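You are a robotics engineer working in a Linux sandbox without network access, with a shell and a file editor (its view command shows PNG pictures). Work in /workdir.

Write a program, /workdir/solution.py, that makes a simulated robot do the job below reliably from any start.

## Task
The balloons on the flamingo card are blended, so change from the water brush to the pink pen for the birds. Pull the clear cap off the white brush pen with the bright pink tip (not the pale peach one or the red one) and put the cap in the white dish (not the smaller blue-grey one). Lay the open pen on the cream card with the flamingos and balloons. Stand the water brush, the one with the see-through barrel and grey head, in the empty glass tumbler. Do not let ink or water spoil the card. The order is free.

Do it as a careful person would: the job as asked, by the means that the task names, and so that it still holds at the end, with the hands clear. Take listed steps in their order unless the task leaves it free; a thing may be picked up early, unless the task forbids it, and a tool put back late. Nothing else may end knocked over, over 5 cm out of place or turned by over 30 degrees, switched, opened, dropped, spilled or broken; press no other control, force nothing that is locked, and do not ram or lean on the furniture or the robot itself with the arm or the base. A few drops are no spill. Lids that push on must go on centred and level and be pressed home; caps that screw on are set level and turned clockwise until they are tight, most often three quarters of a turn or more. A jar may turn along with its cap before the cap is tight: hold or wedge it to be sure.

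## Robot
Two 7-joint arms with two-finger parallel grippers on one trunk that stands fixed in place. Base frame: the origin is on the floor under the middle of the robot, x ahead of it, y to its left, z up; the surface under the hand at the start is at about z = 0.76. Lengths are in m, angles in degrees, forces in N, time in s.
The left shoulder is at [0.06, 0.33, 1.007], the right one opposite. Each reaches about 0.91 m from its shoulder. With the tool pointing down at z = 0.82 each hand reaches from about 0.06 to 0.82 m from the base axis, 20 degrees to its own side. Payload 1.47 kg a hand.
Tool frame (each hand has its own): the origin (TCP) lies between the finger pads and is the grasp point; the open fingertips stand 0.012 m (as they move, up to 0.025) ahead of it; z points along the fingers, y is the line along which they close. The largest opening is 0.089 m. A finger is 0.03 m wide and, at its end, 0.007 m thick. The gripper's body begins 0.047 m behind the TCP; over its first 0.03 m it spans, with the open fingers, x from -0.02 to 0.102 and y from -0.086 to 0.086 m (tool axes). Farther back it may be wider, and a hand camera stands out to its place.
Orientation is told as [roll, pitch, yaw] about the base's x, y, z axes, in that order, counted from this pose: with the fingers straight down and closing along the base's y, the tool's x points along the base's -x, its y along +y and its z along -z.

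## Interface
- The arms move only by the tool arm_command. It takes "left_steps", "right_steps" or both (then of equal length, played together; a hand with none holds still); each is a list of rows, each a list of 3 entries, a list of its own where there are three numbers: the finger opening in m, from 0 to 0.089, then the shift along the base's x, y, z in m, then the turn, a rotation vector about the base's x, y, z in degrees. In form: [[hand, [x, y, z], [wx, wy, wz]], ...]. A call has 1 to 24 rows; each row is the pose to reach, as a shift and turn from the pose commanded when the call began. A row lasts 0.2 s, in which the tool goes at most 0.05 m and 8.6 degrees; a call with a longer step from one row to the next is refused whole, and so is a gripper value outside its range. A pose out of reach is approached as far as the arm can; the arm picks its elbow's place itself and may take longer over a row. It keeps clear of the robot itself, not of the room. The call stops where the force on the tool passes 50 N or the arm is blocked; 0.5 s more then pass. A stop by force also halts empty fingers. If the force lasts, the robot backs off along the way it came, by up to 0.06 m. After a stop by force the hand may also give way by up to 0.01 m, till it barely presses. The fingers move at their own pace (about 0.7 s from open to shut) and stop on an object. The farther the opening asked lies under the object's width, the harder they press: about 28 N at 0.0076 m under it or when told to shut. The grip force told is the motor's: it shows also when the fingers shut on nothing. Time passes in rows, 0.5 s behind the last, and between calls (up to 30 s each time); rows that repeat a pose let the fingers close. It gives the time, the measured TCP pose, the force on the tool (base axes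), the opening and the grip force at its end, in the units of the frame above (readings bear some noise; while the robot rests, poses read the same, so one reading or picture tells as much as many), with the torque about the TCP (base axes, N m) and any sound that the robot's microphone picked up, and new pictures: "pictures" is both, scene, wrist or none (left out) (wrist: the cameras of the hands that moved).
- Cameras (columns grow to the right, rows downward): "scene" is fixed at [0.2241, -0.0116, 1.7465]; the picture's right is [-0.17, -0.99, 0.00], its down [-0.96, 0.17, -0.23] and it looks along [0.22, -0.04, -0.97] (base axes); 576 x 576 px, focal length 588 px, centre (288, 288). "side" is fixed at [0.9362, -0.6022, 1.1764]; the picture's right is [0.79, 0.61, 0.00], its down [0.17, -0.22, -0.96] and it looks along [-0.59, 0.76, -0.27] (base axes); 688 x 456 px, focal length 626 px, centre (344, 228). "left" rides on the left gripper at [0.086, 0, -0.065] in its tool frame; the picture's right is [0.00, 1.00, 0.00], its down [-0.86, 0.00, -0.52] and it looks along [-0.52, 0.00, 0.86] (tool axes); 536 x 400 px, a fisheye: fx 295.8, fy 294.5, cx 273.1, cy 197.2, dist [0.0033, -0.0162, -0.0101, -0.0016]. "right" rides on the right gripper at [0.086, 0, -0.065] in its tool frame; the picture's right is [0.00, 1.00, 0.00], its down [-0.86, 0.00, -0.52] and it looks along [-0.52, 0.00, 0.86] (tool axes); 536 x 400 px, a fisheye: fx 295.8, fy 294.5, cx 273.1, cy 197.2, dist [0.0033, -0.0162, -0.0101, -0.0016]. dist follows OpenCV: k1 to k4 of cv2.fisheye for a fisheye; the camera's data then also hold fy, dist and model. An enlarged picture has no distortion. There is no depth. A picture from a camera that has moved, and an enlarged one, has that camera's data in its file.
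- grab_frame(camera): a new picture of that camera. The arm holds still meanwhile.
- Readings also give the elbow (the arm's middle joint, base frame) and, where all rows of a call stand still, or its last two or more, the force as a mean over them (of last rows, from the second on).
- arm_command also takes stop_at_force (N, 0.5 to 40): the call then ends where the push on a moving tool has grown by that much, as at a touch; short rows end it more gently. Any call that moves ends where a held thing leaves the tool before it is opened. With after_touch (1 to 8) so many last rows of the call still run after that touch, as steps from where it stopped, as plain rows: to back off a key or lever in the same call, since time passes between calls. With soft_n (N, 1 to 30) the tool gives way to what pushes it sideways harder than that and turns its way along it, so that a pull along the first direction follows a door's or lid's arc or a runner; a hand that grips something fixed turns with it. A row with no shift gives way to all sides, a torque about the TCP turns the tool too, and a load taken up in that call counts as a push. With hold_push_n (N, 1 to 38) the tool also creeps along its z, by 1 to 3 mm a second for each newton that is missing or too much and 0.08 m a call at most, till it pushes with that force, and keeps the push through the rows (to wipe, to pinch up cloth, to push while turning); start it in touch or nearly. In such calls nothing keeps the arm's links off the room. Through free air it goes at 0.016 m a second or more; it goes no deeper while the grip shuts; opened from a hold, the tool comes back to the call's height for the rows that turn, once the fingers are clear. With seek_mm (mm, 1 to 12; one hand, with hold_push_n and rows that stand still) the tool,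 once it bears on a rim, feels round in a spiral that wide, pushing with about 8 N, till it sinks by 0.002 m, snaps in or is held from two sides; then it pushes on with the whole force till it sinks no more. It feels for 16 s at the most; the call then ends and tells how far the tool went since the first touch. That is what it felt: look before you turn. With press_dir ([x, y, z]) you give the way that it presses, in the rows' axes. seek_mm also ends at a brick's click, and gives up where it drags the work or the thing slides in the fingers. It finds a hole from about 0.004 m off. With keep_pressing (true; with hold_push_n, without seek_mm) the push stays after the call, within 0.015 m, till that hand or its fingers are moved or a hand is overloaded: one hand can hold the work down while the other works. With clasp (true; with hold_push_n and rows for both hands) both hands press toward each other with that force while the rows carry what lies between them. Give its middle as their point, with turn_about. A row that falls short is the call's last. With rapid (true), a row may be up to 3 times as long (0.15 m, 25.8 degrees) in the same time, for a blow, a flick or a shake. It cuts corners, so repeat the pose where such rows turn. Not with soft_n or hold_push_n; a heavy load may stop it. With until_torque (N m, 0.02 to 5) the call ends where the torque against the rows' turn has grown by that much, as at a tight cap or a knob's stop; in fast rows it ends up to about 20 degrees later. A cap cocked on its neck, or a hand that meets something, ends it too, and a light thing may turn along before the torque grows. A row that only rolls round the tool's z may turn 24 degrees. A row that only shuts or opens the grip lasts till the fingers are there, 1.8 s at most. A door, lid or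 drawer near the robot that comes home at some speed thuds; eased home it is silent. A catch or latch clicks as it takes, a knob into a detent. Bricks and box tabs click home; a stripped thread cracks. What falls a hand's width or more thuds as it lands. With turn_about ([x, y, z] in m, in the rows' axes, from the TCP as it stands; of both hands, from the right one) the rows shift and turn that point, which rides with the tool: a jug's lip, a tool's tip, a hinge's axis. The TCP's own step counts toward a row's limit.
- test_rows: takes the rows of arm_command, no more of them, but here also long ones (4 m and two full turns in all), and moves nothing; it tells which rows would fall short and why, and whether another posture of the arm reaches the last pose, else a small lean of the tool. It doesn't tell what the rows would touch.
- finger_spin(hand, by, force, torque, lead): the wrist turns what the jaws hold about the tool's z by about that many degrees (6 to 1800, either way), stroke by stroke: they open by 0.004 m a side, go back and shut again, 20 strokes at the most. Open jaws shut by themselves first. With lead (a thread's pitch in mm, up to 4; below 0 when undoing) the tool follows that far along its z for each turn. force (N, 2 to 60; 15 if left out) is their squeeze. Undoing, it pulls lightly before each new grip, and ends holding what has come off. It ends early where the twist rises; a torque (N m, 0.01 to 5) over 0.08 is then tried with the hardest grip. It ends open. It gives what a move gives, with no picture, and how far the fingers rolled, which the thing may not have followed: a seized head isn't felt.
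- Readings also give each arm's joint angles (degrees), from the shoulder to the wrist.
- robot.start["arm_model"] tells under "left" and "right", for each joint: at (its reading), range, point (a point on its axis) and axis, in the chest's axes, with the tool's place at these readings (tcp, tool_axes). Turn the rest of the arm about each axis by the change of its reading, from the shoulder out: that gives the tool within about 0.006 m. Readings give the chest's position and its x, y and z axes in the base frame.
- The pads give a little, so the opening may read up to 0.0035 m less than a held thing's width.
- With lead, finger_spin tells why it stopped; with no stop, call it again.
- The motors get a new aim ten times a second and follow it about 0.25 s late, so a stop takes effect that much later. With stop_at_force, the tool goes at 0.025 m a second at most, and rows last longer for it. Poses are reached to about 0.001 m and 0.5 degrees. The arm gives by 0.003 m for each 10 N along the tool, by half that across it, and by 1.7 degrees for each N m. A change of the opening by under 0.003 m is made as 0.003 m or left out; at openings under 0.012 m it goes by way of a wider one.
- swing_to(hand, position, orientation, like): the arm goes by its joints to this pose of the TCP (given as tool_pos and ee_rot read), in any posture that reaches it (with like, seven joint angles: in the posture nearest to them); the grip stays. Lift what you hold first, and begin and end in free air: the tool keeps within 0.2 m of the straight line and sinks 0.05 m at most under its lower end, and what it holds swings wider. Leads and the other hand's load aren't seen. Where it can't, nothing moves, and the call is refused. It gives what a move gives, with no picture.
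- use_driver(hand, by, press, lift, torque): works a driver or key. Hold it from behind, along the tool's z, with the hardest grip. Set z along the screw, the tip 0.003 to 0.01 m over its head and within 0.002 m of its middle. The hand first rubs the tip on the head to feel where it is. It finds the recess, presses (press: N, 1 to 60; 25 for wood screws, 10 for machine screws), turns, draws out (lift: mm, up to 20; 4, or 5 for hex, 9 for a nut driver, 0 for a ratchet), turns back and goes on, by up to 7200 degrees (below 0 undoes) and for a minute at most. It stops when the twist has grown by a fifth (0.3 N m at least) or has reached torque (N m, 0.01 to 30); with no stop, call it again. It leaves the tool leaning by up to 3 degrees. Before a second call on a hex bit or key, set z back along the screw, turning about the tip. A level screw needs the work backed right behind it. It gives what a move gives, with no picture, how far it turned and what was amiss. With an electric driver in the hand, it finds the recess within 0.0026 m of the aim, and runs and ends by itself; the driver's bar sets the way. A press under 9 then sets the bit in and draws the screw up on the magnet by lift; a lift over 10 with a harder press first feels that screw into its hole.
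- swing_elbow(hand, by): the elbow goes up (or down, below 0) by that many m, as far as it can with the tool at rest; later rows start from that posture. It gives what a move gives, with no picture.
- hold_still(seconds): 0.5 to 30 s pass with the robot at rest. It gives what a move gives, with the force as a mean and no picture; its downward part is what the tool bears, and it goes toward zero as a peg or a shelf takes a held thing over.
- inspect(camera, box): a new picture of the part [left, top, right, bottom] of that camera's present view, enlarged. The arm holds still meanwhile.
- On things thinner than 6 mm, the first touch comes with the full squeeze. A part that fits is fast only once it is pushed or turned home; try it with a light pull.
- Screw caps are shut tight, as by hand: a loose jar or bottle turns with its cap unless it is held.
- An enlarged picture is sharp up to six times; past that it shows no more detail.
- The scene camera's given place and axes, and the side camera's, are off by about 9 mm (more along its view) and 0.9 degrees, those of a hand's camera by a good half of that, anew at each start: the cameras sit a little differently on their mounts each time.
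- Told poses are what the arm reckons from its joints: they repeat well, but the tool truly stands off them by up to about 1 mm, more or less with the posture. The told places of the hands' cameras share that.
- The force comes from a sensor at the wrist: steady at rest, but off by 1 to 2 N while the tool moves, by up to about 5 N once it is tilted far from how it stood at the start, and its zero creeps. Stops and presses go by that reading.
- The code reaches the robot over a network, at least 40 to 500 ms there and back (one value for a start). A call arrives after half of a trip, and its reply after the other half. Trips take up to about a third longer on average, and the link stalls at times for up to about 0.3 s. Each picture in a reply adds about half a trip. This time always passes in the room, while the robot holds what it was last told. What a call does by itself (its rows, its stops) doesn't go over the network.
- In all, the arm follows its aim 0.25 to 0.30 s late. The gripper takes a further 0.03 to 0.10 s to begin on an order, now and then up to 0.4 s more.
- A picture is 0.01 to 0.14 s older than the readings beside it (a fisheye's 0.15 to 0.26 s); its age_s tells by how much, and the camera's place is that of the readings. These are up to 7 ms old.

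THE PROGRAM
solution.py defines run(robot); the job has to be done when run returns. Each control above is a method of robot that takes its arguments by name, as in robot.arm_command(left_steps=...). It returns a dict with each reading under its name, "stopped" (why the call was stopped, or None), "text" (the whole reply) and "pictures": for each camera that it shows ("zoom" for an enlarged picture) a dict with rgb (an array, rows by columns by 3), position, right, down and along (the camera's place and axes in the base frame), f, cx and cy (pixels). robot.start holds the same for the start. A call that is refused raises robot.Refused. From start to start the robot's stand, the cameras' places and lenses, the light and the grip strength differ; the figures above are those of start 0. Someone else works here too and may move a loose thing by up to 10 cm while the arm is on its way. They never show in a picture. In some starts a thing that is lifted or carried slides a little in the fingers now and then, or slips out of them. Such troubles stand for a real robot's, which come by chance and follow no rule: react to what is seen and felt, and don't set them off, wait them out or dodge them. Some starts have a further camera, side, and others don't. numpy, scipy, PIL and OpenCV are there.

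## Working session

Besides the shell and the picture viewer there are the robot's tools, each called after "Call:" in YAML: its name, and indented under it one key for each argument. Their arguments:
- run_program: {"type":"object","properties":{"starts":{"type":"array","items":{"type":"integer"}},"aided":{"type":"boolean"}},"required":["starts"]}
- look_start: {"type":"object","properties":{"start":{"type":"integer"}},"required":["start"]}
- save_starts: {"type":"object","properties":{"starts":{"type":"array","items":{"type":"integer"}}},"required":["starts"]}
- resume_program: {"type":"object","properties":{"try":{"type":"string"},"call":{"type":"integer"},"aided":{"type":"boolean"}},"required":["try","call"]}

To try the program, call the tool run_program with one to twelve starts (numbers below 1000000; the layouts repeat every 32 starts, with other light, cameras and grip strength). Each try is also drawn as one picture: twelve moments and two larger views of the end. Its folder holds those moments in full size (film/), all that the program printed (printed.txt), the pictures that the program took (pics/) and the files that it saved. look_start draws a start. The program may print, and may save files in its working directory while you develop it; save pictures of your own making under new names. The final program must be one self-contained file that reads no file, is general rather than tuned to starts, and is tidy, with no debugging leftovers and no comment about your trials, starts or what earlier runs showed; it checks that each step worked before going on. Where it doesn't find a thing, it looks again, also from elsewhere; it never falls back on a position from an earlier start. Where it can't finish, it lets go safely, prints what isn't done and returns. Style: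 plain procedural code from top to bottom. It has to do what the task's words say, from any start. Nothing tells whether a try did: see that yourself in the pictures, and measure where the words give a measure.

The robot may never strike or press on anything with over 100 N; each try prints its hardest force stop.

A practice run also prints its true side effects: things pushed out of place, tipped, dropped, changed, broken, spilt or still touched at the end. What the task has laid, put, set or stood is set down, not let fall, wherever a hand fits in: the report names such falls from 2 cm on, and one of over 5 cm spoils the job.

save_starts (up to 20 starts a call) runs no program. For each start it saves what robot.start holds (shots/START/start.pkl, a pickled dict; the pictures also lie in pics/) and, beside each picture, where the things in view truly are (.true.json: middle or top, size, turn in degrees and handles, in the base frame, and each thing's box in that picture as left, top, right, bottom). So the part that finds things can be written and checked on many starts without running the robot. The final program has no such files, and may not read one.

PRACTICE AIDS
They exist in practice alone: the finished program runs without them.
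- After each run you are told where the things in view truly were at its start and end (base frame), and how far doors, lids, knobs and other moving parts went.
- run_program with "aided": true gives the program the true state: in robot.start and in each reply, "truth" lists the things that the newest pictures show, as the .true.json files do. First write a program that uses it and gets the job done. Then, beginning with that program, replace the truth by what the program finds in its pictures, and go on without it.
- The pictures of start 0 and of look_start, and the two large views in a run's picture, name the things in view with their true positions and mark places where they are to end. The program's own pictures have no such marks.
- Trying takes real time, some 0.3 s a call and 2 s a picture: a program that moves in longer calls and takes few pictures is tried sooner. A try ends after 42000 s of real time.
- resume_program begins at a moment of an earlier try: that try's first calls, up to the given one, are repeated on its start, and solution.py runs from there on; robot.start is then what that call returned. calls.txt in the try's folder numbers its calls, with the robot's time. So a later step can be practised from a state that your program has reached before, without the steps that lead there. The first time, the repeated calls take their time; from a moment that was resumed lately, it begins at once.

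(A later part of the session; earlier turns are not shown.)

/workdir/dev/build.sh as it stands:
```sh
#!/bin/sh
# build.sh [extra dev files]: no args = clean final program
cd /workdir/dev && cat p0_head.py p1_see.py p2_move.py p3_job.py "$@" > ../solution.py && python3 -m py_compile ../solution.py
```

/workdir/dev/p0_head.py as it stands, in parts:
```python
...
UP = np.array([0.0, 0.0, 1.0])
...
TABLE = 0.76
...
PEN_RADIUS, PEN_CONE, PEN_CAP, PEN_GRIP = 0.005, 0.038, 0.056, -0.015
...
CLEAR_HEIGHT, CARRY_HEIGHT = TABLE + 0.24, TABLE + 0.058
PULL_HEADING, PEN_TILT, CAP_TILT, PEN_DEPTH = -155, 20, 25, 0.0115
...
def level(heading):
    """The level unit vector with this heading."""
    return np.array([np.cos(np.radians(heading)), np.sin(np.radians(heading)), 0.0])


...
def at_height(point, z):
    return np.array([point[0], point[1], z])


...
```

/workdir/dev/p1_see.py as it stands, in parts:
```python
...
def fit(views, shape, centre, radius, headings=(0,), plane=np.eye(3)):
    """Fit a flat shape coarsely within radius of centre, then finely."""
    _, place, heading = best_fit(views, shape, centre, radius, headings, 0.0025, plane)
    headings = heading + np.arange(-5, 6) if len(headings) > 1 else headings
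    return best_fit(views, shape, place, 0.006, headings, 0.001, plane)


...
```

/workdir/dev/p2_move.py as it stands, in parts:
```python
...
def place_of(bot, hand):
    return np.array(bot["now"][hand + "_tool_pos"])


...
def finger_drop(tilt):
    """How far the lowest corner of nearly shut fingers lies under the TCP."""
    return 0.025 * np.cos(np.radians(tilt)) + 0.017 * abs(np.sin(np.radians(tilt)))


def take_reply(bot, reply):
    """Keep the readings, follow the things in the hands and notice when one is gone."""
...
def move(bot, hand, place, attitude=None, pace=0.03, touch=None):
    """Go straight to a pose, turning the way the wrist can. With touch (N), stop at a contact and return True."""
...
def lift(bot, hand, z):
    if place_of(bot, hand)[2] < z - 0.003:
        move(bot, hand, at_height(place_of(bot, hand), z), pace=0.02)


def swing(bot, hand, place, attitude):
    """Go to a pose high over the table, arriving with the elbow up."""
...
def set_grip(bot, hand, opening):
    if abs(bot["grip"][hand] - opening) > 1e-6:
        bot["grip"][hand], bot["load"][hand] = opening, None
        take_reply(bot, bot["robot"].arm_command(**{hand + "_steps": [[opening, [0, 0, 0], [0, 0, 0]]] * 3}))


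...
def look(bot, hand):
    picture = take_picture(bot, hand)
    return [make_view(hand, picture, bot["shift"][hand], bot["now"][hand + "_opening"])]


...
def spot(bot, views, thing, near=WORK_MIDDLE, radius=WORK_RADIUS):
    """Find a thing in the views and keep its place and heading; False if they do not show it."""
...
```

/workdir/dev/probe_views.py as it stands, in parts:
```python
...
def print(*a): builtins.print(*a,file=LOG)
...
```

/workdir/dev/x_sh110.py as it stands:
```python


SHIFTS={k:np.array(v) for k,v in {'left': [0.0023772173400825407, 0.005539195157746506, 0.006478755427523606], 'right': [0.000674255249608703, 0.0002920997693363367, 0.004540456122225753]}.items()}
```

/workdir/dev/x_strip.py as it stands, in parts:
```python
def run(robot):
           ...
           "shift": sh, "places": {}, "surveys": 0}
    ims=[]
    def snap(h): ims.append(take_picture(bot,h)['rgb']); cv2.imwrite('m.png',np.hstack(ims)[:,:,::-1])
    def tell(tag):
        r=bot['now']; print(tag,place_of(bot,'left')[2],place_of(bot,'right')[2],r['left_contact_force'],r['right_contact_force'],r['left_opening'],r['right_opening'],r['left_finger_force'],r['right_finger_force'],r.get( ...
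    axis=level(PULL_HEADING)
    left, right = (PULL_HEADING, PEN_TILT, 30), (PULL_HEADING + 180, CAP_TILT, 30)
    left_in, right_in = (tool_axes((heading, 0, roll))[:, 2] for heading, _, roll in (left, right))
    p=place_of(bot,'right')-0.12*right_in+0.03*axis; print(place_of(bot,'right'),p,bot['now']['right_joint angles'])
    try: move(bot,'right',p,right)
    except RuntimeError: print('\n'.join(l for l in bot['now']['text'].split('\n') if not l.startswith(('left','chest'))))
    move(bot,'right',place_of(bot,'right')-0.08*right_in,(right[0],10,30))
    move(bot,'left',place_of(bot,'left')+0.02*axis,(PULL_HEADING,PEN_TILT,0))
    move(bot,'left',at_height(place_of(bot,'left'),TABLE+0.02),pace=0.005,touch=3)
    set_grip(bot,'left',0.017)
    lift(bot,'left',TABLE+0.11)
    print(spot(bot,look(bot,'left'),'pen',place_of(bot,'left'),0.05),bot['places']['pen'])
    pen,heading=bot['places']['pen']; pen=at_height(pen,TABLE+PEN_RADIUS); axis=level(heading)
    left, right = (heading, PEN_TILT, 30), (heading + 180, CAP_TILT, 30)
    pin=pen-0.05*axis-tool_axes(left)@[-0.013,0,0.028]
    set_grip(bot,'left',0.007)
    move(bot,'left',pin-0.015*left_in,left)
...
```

Call:
resume_program:
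  try: "runs/018_start110"
  call: 67

```text
start 110: the program crashed; ended at 144 s after 1 calls; force stops 0; side effects: pen foxglove is still touched; picture: runs/025_start110/film.png
truly, at the start (base frame, m): foxglove brush pen middle [0.434, 0.094, 0.765], turned -90.0 degrees; flamingo card middle [0.769, 0.052, 0.765], its own corners [[0.707, 0.085, 0.765], [0.718, 0.003, 0.765], [0.83, 0.019, 0.765], [0.819, 0.1, 0.765]], 100% lying open; water brush middle [0.665, -0.055, 0.813], turned -90.0 degrees; tumbler middle [0.525, -0.14, 0.806], turned -90.0 degrees; brush head middle [0.665, -0.055, 0.881], turned -90.0 degrees; pen cap middle [0.38, 0.105, 0.766], turned -90.0 degrees; bead dish middle [0.525, 0.26, 0.776], turned -90.0 degrees; blank white card middle [0.667, -0.216, 0.765], its own corners [[0.625, -0.272, 0.765], [0.707, -0.273, 0.765], [0.709, -0.16, 0.765], [0.627, -0.159, 0.765]], 100% lying open; sponge middle [0.68, -0.375, 0.776]
truly, at the end (base frame, m): foxglove brush pen middle [0.511, 0.096, 0.799], turned 114.0 degrees; flamingo card middle [0.769, 0.052, 0.765], its own corners [[0.707, 0.085, 0.765], [0.718, 0.003, 0.765], [0.83, 0.019, 0.765], [0.819, 0.1, 0.765]], 100% lying open; water brush middle [0.523, -0.14, 0.82], turned -90.0 degrees; tumbler middle [0.525, -0.14, 0.806], turned -90.0 degrees; pen cap middle [0.461, 0.073, 0.799], turned 114.0 degrees; bead dish middle [0.525, 0.26, 0.776], turned -90.0 degrees; brush head middle [0.523, -0.14, 0.888], turned -90.0 degrees; pen cap middle [0.696, 0.15, 0.771], turned -103.0 degrees; pen cap middle [0.686, 0.196, 0.771], turned -105.0 degrees; pen cap middle [0.703, 0.204, 0.771], turned 72.0 degrees; harbour brush pen middle [0.739, 0.18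, 0.77], turned -105.0 degrees; melon brush pen middle [0.749, 0.136, 0.77], turned -103.0 degrees; lagoon brush pen middle [0.756, 0.187, 0.77], turned 72.0 degrees; blue card middle [0.685, 0.335, 0.76], its own corners [[0.626, 0.372, 0.76], [0.631, 0.29, 0.76], [0.744, 0.298, 0.76], [0.739, 0.38, 0.76]], 100% lying open; glass craft mat middle [0.8, -0.021, 0.762], turned -90.0 degrees; blank white card middle [0.667, -0.216, 0.765], its own corners [[0.625, -0.272, 0.765], [0.707, -0.273, 0.765], [0.709, -0.16, 0.765], [0.627, -0.159, 0.765]], 100% lying open
Traceback (most recent call last):
  File "solution.py", line 827, in run
    move(bot,'right',place_of(bot,'right')-0.12*right_in+0.03*axis,right)
    ~~~~^^^^^^^^^^^^^^^^^^^^^^^^^^^^^^^^^^^^^^^^^^^^^^^^^^^^^^^^^^^^^^^^^
  File "solution.py", line 411, in move
    raise RuntimeError(f"the {hand} hand fell short of a pose")
RuntimeError: the right hand fell short of a pose
```

```bash
cd /workdir && python3 - <<'EOF'
s=open('dev/x_strip.py').read()
s=s.replace("    move(bot,'right',place_of(bot,'right')-0.12*right_in+0.03*axis,right)\n",
"""    p=place_of(bot,'right')-0.12*right_in+0.03*axis; print(place_of(bot,'right'),p,bot['now']['right_joint angles'])
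    try: move(bot,'right',p,right)
    except RuntimeError: print('\\n'.join(l for l in bot['now']['text'].split('\\n') if not l.startswith(('left','chest'))))
""")
open('dev/x_strip.py','w').write(s)
EOF
dev/build.sh x_sh110.py x_strip.py
```

```text
(no output)
```

Call:
resume_program:
  try: "runs/018_start110"
  call: 67

```text
start 110: the program ran to its end; ended at 191 s after 30 calls; force stops 0; side effects: table is still touched; pen foxglove is still touched; picture: runs/026_start110/film.png
truly, at the start (base frame, m): foxglove brush pen middle [0.434, 0.094, 0.765], turned -90.0 degrees; flamingo card middle [0.769, 0.052, 0.765], its own corners [[0.707, 0.085, 0.765], [0.718, 0.003, 0.765], [0.83, 0.019, 0.765], [0.819, 0.1, 0.765]], 100% lying open; water brush middle [0.665, -0.055, 0.813], turned -90.0 degrees; tumbler middle [0.525, -0.14, 0.806], turned -90.0 degrees; brush head middle [0.665, -0.055, 0.881], turned -90.0 degrees; pen cap middle [0.38, 0.105, 0.766], turned -90.0 degrees; bead dish middle [0.525, 0.26, 0.776], turned -90.0 degrees; blank white card middle [0.667, -0.216, 0.765], its own corners [[0.625, -0.272, 0.765], [0.707, -0.273, 0.765], [0.709, -0.16, 0.765], [0.627, -0.159, 0.765]], 100% lying open; sponge middle [0.68, -0.375, 0.776]
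truly, at the end (base frame, m): foxglove brush pen middle [0.494, 0.087, 0.766], turned -65.0 degrees; flamingo card middle [0.769, 0.052, 0.765], its own corners [[0.707, 0.085, 0.765], [0.718, 0.003, 0.765], [0.83, 0.019, 0.765], [0.819, 0.1, 0.765]], 100% lying open; water brush middle [0.523, -0.14, 0.82], turned -90.0 degrees; tumbler middle [0.525, -0.14, 0.806], turned -90.0 degrees; pen cap middle [0.444, 0.064, 0.766], turned -65.0 degrees; bead dish middle [0.525, 0.26, 0.776], turned -90.0 degrees; pen cap middle [0.696, 0.15, 0.771], turned -103.0 degrees; pen cap middle [0.686, 0.196, 0.771], turned -105.0 degrees; pen cap middle [0.703, 0.204, 0.771], turned 72.0 degrees; brush head middle [0.523, -0.14, 0.888], turned -90.0 degrees; harbour brush pen middle [0.739, 0.18, 0.77], turned -105.0 degrees; melon brush pen middle [0.749, 0.136, 0.77], turned -103.0 degrees; lagoon brush pen middle [0.756, 0.187, 0.77], turned 72.0 degrees; blue card middle [0.685, 0.335, 0.76], its own corners [[0.626, 0.372, 0.76], [0.631, 0.29, 0.76], [0.744, 0.298, 0.76], [0.739, 0.38, 0.76]], 100% lying open; glass craft mat middle [0.8, -0.021, 0.762], turned -90.0 degrees; blank white card middle [0.667, -0.216, 0.765], its own corners [[0.625, -0.272, 0.765], [0.707, -0.273, 0.765], [0.709, -0.16, 0.765], [0.627, -0.159, 0.765]], 100% lying open
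[0.4452 0.0578 0.8088] [ 0.4434 -0.0093  0.9127] [33.8, 20.4, 13.6, 125.8, 99.1, 10.5, -68.4]
t: 144.3
right_tool_pos: [0.4251, -0.0162, 0.9091]
right_ee_rot: [-32.7, 20.7, -167.0]
right_contact_force: [0.4, 0.6, -0.8]
right_moment: [0.01, 0.02, 0.03]
right_opening: 0.0347
right_finger_force: 0.1
right_joint angles: [27.7, -5.2, 9.3, 142.1, 65.5, 25.0, -38.6]
right_elbow: [0.0778, -0.3109, 1.303]
right joints allow a turn about the tool's z of: [210.0, -130.0]
True (array([0.4945, 0.0876, 0.767 ]), 205.0)
touch 0.7906 0.9783 [0.0, 0.9, 0.8] [0.4, 0.1, -0.8] 0.0086 0.0347 2.2 0.1 None stopped in row 8 (left hand): the force on the tool changed by as much as was asked; the commanded pose now lies on the row's line, as far along as the tool got
[ 0.0007 -0.0015 -0.001 ]
hook 0.7907 0.792 [0.2, 0.9, 0.6] [0.2, 0.7, -0.1] 0.0086 0.0156 2.0 0.0 None stopped in row 15 (right hand): the force on the tool changed by as much as was asked; the commanded pose now lies on the row's line, as far along as the tool got
[-0.0001 -0.0007  0.0019]
closed 0.7907 0.792 [-0.1, 1.0, 0.7] [0.4, 0.6, -0.7] 0.0086 0.0109 1.3 0.0 None None
press 0.7892 0.7923 [-10.4, 6.4, 29.9] [0.7, 0.3, -0.9] 0.0105 0.0109 5.5 0.0 None None
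pull 0.7891 0.7924 [-11.4, 6.7, 32.2] [1.3, 0.4, -0.6] 0.0109 0.0109 5.7 0.1 None None
pull 0.789 0.7927 [-11.5, 6.8, 31.9] [0.8, 0.1, -0.7] 0.0113 0.0109 6.0 0.0 None None
pull 0.789 0.792 [-11.3, 6.7, 31.6] [0.8, 0.1, -0.6] 0.0113 0.0109 6.9 0.7 None None
pull 0.7889 0.7923 [-11.1, 6.7, 31.8] [0.3, 0.5, -0.6] 0.0117 0.0109 6.8 0.1 None None
pull 0.7889 0.7926 [-11.3, 6.6, 31.9] [0.5, 0.6, -0.8] 0.0117 0.0109 6.5 0.0 None None
pull 0.7889 0.7923 [-11.1, 6.6, 31.5] [0.6, 0.9, -1.1] 0.0117 0.0109 6.2 0.0 None None
pull 0.7889 0.7925 [-11.4, 6.6, 31.7] [0.4, 0.5, -0.9] 0.0117 0.0109 6.3 0.0 None None
```

View /workdir/runs/026_start110/m.png

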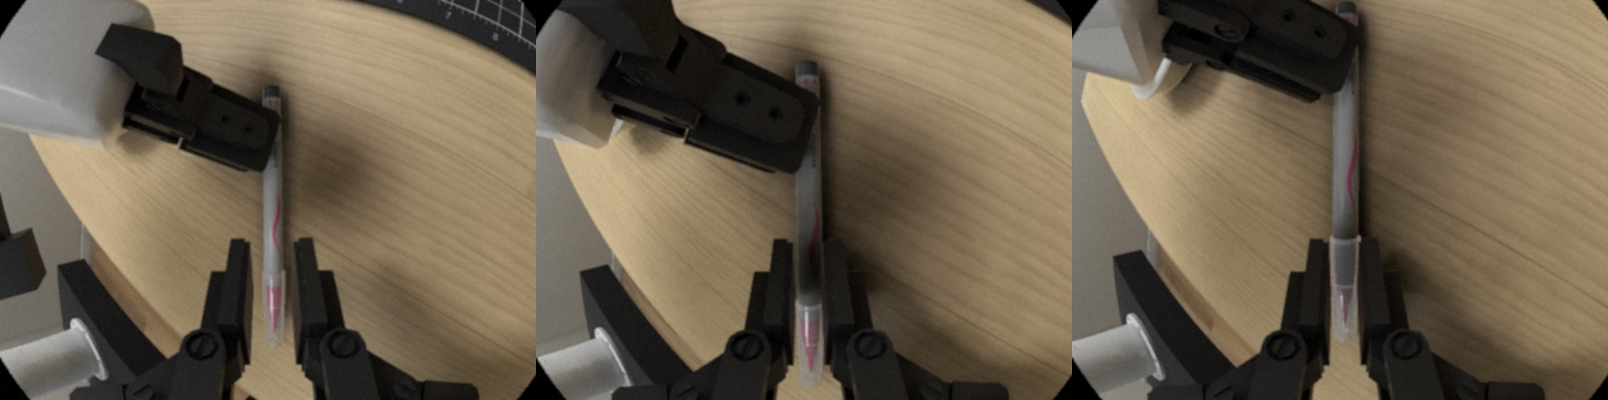

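```bash
cd /workdir
python3 - <<'EOF'
s=open('dev/x_strip.py').read()
i=s.index("    p=place_of(bot,'right')-0.12")
s=s[:i]+'''    p=place_of(bot,'right')-0.12*right_in+0.03*axis
    try: move(bot,'right',p,right)
    except RuntimeError: pass
    move(bot,'right',place_of(bot,'right')-0.08*right_in,(right[0],10,30))
    H=-60
    hold=np.array([0.505,0.108,CARRY_HEIGHT])
    swing(bot,'right',at_height(hold+[0,-0.25,0],1.02),(H,-20,0))
    move(bot,'left',hold,(H,PEN_TILT,0))
    move(bot,'left',at_height(place_of(bot,'left'),TABLE+0.02),pace=0.005,touch=3)
    set_grip(bot,'left',0.017)
    lift(bot,'left',TABLE+0.11)
    print(spot(bot,look(bot,'left'),'pen',place_of(bot,'left'),0.05),bot['places']['pen'])
    pen,heading=bot['places']['pen']; axis=level(heading)
    left, right = (heading, 45, 0), (heading, -20, 0)
    pin=at_height(pen-0.06*axis,TABLE+2*PEN_RADIUS+finger_drop(45))
    set_grip(bot,'left',0.0)
    move(bot,'left',pin+0.015*UP,left)
    move(bot,'left',pin-0.006*UP,left,pace=0.003,touch=3); tell('touch'); print(place_of(bot,'left')-pin,bot['now']['left_joint angles'])
    hook=at_height(pen+0.014*axis,TABLE+finger_drop(20))
    set_grip(bot,'right',0.02)
    move(bot,'right',hook+0.15*UP+0.05*axis,right)
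    move(bot,'right',hook+0.04*UP+0.015*axis,right); snap('right')
    move(bot,'right',hook+0.015*UP,right)
    move(bot,'right',hook-0.006*UP,right,pace=0.003,touch=3); tell('hook'); print(place_of(bot,'right')-hook,bot['now']['right_joint angles'])
    set_grip(bot,'right',0.011); tell('closed'); snap('right')
    take_reply(bot,robot.arm_command(left_steps=[[0.0,[0,0,0],[0,0,0]]]*8,hold_push_n=32,press_dir=[0,0,-1],keep_pressing=True)); tell('press')
    for d in [6,4,4,4,4,4,4,4,4]:
        take_reply(bot,robot.arm_command(right_steps=[[0.011,list(axis*d/1000),[0,0,0]]]*2)); tell('pull')
        if bot['now'].get('heard'): break
    snap('right')
'''
s=s.replace("r['stopped'])","(r['stopped'] or '')[:20])")
open('dev/x_strip.py','w').write(s)
EOF
dev/build.sh x_sh110.py x_strip.py
```

```text
(no output)
```

Call:
resume_program:
  try: "runs/018_start110"
  call: 67

```text
start 110: the program ran to its end; ended at 201 s after 35 calls; force stops 0; side effects: pen foxglove is still touched; pen foxglove/cap is still touched; picture: runs/027_start110/film.png
truly, at the start (base frame, m): foxglove brush pen middle [0.434, 0.094, 0.765], turned -90.0 degrees; flamingo card middle [0.769, 0.052, 0.765], its own corners [[0.707, 0.085, 0.765], [0.718, 0.003, 0.765], [0.83, 0.019, 0.765], [0.819, 0.1, 0.765]], 100% lying open; water brush middle [0.665, -0.055, 0.813], turned -90.0 degrees; tumbler middle [0.525, -0.14, 0.806], turned -90.0 degrees; brush head middle [0.665, -0.055, 0.881], turned -90.0 degrees; pen cap middle [0.38, 0.105, 0.766], turned -90.0 degrees; bead dish middle [0.525, 0.26, 0.776], turned -90.0 degrees; blank white card middle [0.667, -0.216, 0.765], its own corners [[0.625, -0.272, 0.765], [0.707, -0.273, 0.765], [0.709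, -0.16, 0.765], [0.627, -0.159, 0.765]], 100% lying open; sponge middle [0.68, -0.375, 0.776]
truly, at the end (base frame, m): foxglove brush pen middle [0.519, 0.089, 0.765], turned 31.0 degrees; flamingo card middle [0.769, 0.052, 0.765], its own corners [[0.707, 0.085, 0.765], [0.718, 0.003, 0.765], [0.83, 0.019, 0.765], [0.819, 0.1, 0.765]], 100% lying open; water brush middle [0.523, -0.14, 0.82], turned -90.0 degrees; tumbler middle [0.525, -0.14, 0.806], turned -90.0 degrees; pen cap middle [0.547, 0.042, 0.766], turned 31.0 degrees; bead dish middle [0.525, 0.26, 0.776], turned -90.0 degrees; pen cap middle [0.696, 0.15, 0.771], turned -103.0 degrees; pen cap middle [0.686, 0.196, 0.771], turned -105.0 degrees; brush head middle [0.523, -0.14, 0.888], turned -90.0 degrees; pen cap middle [0.703, 0.204, 0.771], turned 72.0 degrees; melon brush pen middle [0.749, 0.136, 0.77], turned -103.0 degrees; harbour brush pen middle [0.739, 0.18, 0.77], turned -105.0 degrees; lagoon brush pen middle [0.756, 0.187, 0.77], turned 72.0 degrees; glass craft mat middle [0.8, -0.021, 0.762], turned -90.0 degrees; blue card middle [0.685, 0.335, 0.76], its own corners [[0.626, 0.372, 0.76], [0.631, 0.29, 0.76], [0.744, 0.298, 0.76], [0.739, 0.38, 0.76]], 100% lying open; blank white card middle [0.667, -0.216, 0.765], its own corners [[0.625, -0.272, 0.765], [0.707, -0.273, 0.765], [0.709, -0.16, 0.765], [0.627, -0.159, 0.765]], 100% lying open
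True (array([0.516 , 0.0901, 0.767 ]), 301.0)
touch 0.7975 1.0198 [-0.3, 0.8, 0.8] [0.1, -0.2, -0.1] 0.0 0.0347 16.8 0.0 None stopped in row 8 (le
[ 0.0002 -0.0003 -0.0022] [3.5, 11.5, 14.2, 141.6, 107.7, 27.0, -143.7]
hook 0.7977 0.7889 [-0.8, 0.6, 0.5] [0.5, -0.2, 0.4] 0.0 0.0195 17.2 0.1 None stopped in row 7 (ri
[-0.     -0.0001 -0.0004] [28.8, 40.1, 8.4, 92.5, 19.9, 47.8, 80.8]
closed 0.7977 0.7888 [-0.7, 0.6, 0.4] [0.2, -0.5, -0.1] 0.0 0.0109 17.2 0.1 None 
press 0.7966 0.7892 [-7.7, 7.0, 31.9] [2.9, 1.5, -1.8] 0.0 0.0117 17.2 1.4 None 
pull 0.7965 0.79 [-7.5, 6.9, 32.0] [1.6, 2.3, -0.3] 0.0 0.0113 17.1 1.0 None 
pull 0.7966 0.7899 [-7.2, 6.7, 31.8] [1.3, 2.9, -0.4] 0.0 0.0113 17.8 1.5 None 
pull 0.7966 0.7899 [-7.3, 6.6, 31.7] [0.4, 6.0, -0.4] 0.0 0.0117 17.6 1.0 None 
pull 0.7966 0.7905 [-6.9, 6.7, 31.6] [-0.9, 7.7, 0.1] 0.0 0.0121 17.3 2.3 None 
pull 0.7966 0.7906 [-6.6, 6.1, 31.1] [-1.8, 10.6, 0.6] 0.0 0.0121 17.4 2.0 None 
pull 0.7968 0.7898 [-5.0, 5.3, 30.3] [-0.3, 2.6, 0.2] 0.0 0.0125 17.1 4.0 None stopped in row 2 (ri
pull 0.7968 0.79 [-4.8, 5.4, 30.1] [0.1, 2.3, 0.0] 0.0 0.0125 17.4 3.7 None 
pull 0.7967 0.79 [-4.0, 6.1, 31.2] [1.5, 2.2, -0.5] 0.0 0.0117 16.9 2.3 None stopped in row 2 (ri
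pull 0.7967 0.7906 [-3.0, 6.1, 30.9] [1.6, 1.9, -0.4] 0.0 0.0117 17.0 1.6 None
```

```bash
cd /workdir
python3 - <<'EOF'
s=open('dev/x_strip.py').read()
i=s.index("    set_grip(bot,'right',0.02)")
s=s[:i]+'''    set_grip(bot,'right',0.007)
    move(bot,'right',hook+0.15*UP+0.05*axis,right)
    move(bot,'right',hook+0.04*UP+0.015*axis,right); snap('right')
    print(fit(look(bot,'right'),pen_tip_shape,pen,0.012,[heading]),pen)
    move(bot,'right',hook+0.015*UP,right)
    move(bot,'right',hook-0.006*UP,right,pace=0.003,touch=16); tell('hook'); print(place_of(bot,'right')-hook,bot['now']['right_joint angles'])
    move(bot,'right',hook,right); tell('hook'); snap('right')
    take_reply(bot,robot.arm_command(left_steps=[[0.0,[0,0,0],[0,0,0]]]*8,hold_push_n=35,press_dir=[0,0,-1],keep_pressing=True)); tell('press')
    for d in [10,6,6,5,5,5,5,5,5]:
        take_reply(bot,robot.arm_command(right_steps=[[0.007,list(axis*d/1000),[0,0,0]]]*2)); tell('pull')
        if bot['now'].get('heard'): break
    snap('right')
'''
open('dev/x_strip.py','w').write(s)
EOF
dev/build.sh x_sh110.py x_strip.py
```

```text
(no output)
```

Call:
resume_program:
  try: "runs/018_start110"
  call: 67

```text
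start 110: the program ran to its end; ended at 202 s after 36 calls; force stops 1, the hardest at 58 N; side effects: pen foxglove is still touched; picture: runs/028_start110/film.png
truly, at the start (base frame, m): foxglove brush pen middle [0.434, 0.094, 0.765], turned -90.0 degrees; flamingo card middle [0.769, 0.052, 0.765], its own corners [[0.707, 0.085, 0.765], [0.718, 0.003, 0.765], [0.83, 0.019, 0.765], [0.819, 0.1, 0.765]], 100% lying open; water brush middle [0.665, -0.055, 0.813], turned -90.0 degrees; tumbler middle [0.525, -0.14, 0.806], turned -90.0 degrees; brush head middle [0.665, -0.055, 0.881], turned -90.0 degrees; pen cap middle [0.38, 0.105, 0.766], turned -90.0 degrees; bead dish middle [0.525, 0.26, 0.776], turned -90.0 degrees; blank white card middle [0.667, -0.216, 0.765], its own corners [[0.625, -0.272, 0.765], [0.707, -0.273, 0.765], [0.709, -0.16, 0.765], [0.627, -0.159, 0.765]], 100% lying open; sponge middle [0.68, -0.375, 0.776]
truly, at the end (base frame, m): foxglove brush pen middle [0.517, 0.09, 0.765], turned 30.0 degrees; flamingo card middle [0.769, 0.052, 0.765], its own corners [[0.707, 0.085, 0.765], [0.718, 0.003, 0.765], [0.83, 0.019, 0.765], [0.819, 0.1, 0.765]], 100% lying open; water brush middle [0.523, -0.14, 0.82], turned -90.0 degrees; tumbler middle [0.525, -0.14, 0.806], turned -90.0 degrees; pen cap middle [0.57, 0.0, 0.765], turned 29.0 degrees; bead dish middle [0.525, 0.26, 0.776], turned -90.0 degrees; pen cap middle [0.696, 0.15, 0.771], turned -103.0 degrees; pen cap middle [0.686, 0.196, 0.771], turned -105.0 degrees; brush head middle [0.523, -0.14, 0.888], turned -90.0 degrees; pen cap middle [0.703, 0.204, 0.771], turned 72.0 degrees; melon brush pen middle [0.749, 0.136, 0.77], turned -103.0 degrees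; harbour brush pen middle [0.739, 0.18, 0.77], turned -105.0 degrees; lagoon brush pen middle [0.756, 0.187, 0.77], turned 72.0 degrees; blue card middle [0.685, 0.335, 0.76], its own corners [[0.626, 0.372, 0.76], [0.631, 0.29, 0.76], [0.744, 0.298, 0.76], [0.739, 0.38, 0.76]], 100% lying open; glass craft mat middle [0.8, -0.021, 0.762], turned -90.0 degrees; blank white card middle [0.667, -0.216, 0.765], its own corners [[0.625, -0.272, 0.765], [0.707, -0.273, 0.765], [0.709, -0.16, 0.765], [0.627, -0.159, 0.765]], 100% lying open
True (array([0.516 , 0.0901, 0.767 ]), 301.0)
touch 0.7974 1.0198 [-0.6, 1.1, 1.2] [0.2, -0.3, 0.0] 0.0 0.0347 16.7 0.1 None stopped in row 9 (le
[ 0.0001  0.0004 -0.0023] [3.4, 11.5, 14.2, 141.6, 107.2, 27.2, -143.2]
(0.9603342413902283, array([0.5145, 0.0926, 0.767 ]), 301.0) [0.516  0.0901 0.767 ]
hook 0.7975 0.7973 [-0.2, 0.8, 1.1] [0.3, -0.4, 0.4] 0.0 0.0074 17.1 0.4 None stopped in row 8 (ri
[0.001  0.0005 0.008 ] [28.8, 39.4, 8.3, 92.2, 19.8, 48.7, 81.1]
hook 0.7975 0.795 [-0.4, 1.1, 0.9] [0.0, -0.5, 7.1] 0.0 0.009 15.0 2.0 None 
press 0.7967 0.7927 [-9.5, 7.7, 36.4] [4.6, 2.7, 1.6] 0.0 0.0101 17.0 4.5 None 
pull 0.7967 0.792 [-9.5, 7.2, 36.7] [1.5, 6.0, 0.3] 0.0 0.0101 17.1 5.2 None 
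pull 0.7966 0.7912 [-9.4, 6.9, 36.6] [0.8, 7.4, -0.3] 0.0 0.0105 16.9 4.0 None 
pull 0.7966 0.7915 [-8.9, 6.3, 35.9] [-1.1, 11.9, -0.4] 0.0 0.0105 17.2 4.5 None 
pull 0.7968 0.7918 [-6.7, 4.3, 34.5] [-3.3, 14.6, 0.8] 0.0 0.0109 17.4 6.0 None 
pull 0.7967 0.7922 [-4.5, 2.2, 33.0] [-6.6, 16.1, 2.2] 0.0 0.0113 17.3 6.0 None 
pull 0.7965 0.7926 [-3.6, 0.0, 33.4] [-6.5, 18.7, 1.5] 0.0 0.0113 17.0 5.9 None 
pull 0.7968 0.7927 [-2.3, -1.5, 34.2] [-9.1, 20.8, 3.0] 0.0 0.0113 17.3 6.1 None 
pull 0.7972 0.7933 [-1.5, 2.1, 4.8] [-0.7, -0.1, 2.7] 0.0 0.0086 17.1 1.4 pop stopped in row 2 (le
```

```bash
cd /workdir
cat > dev/sc.py <<'EOF'
# sc.py glob : score ranges per finder
import sys,glob,collections,re
D=collections.defaultdict(list)
for g in sys.argv[1:]:
  for f in glob.glob(f'/workdir/runs/{g}/log.txt'):
    for l in open(f):
        w=l.split()
        if len(w)>4 and w[1]=='fit': D[(w[2],w[3])].append((float(w[4]),f.split('start')[1].split('/')[0]))
for k,v in sorted(D.items()): v.sort(); print(k,len(v),v[:3],v[-1][0])
EOF
python3 dev/sc.py '01[78]_*'; grep -h "shift" runs/018*/log.txt | cut -d' ' -f3- | tr '\n' ' '; grep -h -A1 "fit standing 6" runs/018*/log.txt | cut -d' ' -f1 | tr '\n' ' '
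```

```text
('cap_on_white_shape', '1') 12 [(0.96, '5'), (0.99, '0'), (0.99, '101')] 1.0
('card_shape', '1') 13 [(0.76, '0'), (0.76, '101'), (0.76, '103')] 0.77
('card_shape', '6') 14 [(0.91, '100'), (0.91, '110'), (0.92, '101')] 0.96
('dish_shape', '1') 13 [(0.58, '111'), (0.59, '108'), (0.6, '102')] 0.92
('dish_shape', '6') 14 [(0.93, '100'), (0.93, '104'), (0.93, '110')] 0.95
('in_tumbler', '1') 14 [(0.66, '104'), (0.67, '110'), (0.68, '108')] 0.78
('pen_shape', '1') 27 [(0.91, '103'), (0.93, '106'), (0.94, '0')] 0.97
('pen_shape', '6') 14 [(0.95, '100'), (0.96, '0'), (0.96, '101')] 0.96
('pen_tip_shape', '1') 17 [(0.95, '110'), (0.95, '110'), (0.95, '110')] 0.96
('standing', '1') 14 [(0.76, '104'), (0.78, '5'), (0.79, '105')] 0.87
('standing', '6') 14 [(0.86, '107'), (0.87, '110'), (0.88, '0')] 0.9
('tumbler_shape', '1') 28 [(0.87, '109'), (0.89, '111'), (0.89, '5')] 0.96
('tumbler_shape', '6') 14 [(0.94, '109'), (0.96, '0'), (0.96, '100')] 0.97
[-1.973 -1.918 -1.596] [0.456 5.711 2.536] [-0.851  3.765 -3.842] [ 0.492 -1.063  0.638] [2.914 0.387 0.964] [1.777 1.9   3.888] [-7.533 -3.713 -0.407] [-0.852  6.09  -3.116] [-2.941  3.462  6.332] [ 0.49  -2.8    1.841] [-1.729 -2.609 -1.008] [-0.836 -0.322  2.383] [-5.222  4.13   1.092] [-0.612  0.163  1.852] [-2.888  4.95   8.647] [-0.413  0.241 -6.448] [  2.88   -1.344 -10.443] [ 0.281  6.22  -0.734] [ -2.315  -7.93  -10.564] [  1.946  -0.066 -11.759] [2.377 5.539 6.479] [0.674 0.292 4.54 ] [ -1.895  -5.671 -14.403] [ -3.783   4.303 -14.444] 19.9 48.1 -- 17.5 45.8 -- 21.4 50.0 -- 19.5 47.0 -- 16.7 44.8 -- 23.3 51.9 -- 20.3 47.7 -- 15.5 42.4 -- 17.2 44.0 -- 16.5 44.3 -- 21.8 50.3 -- 18.6 46.3 
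```

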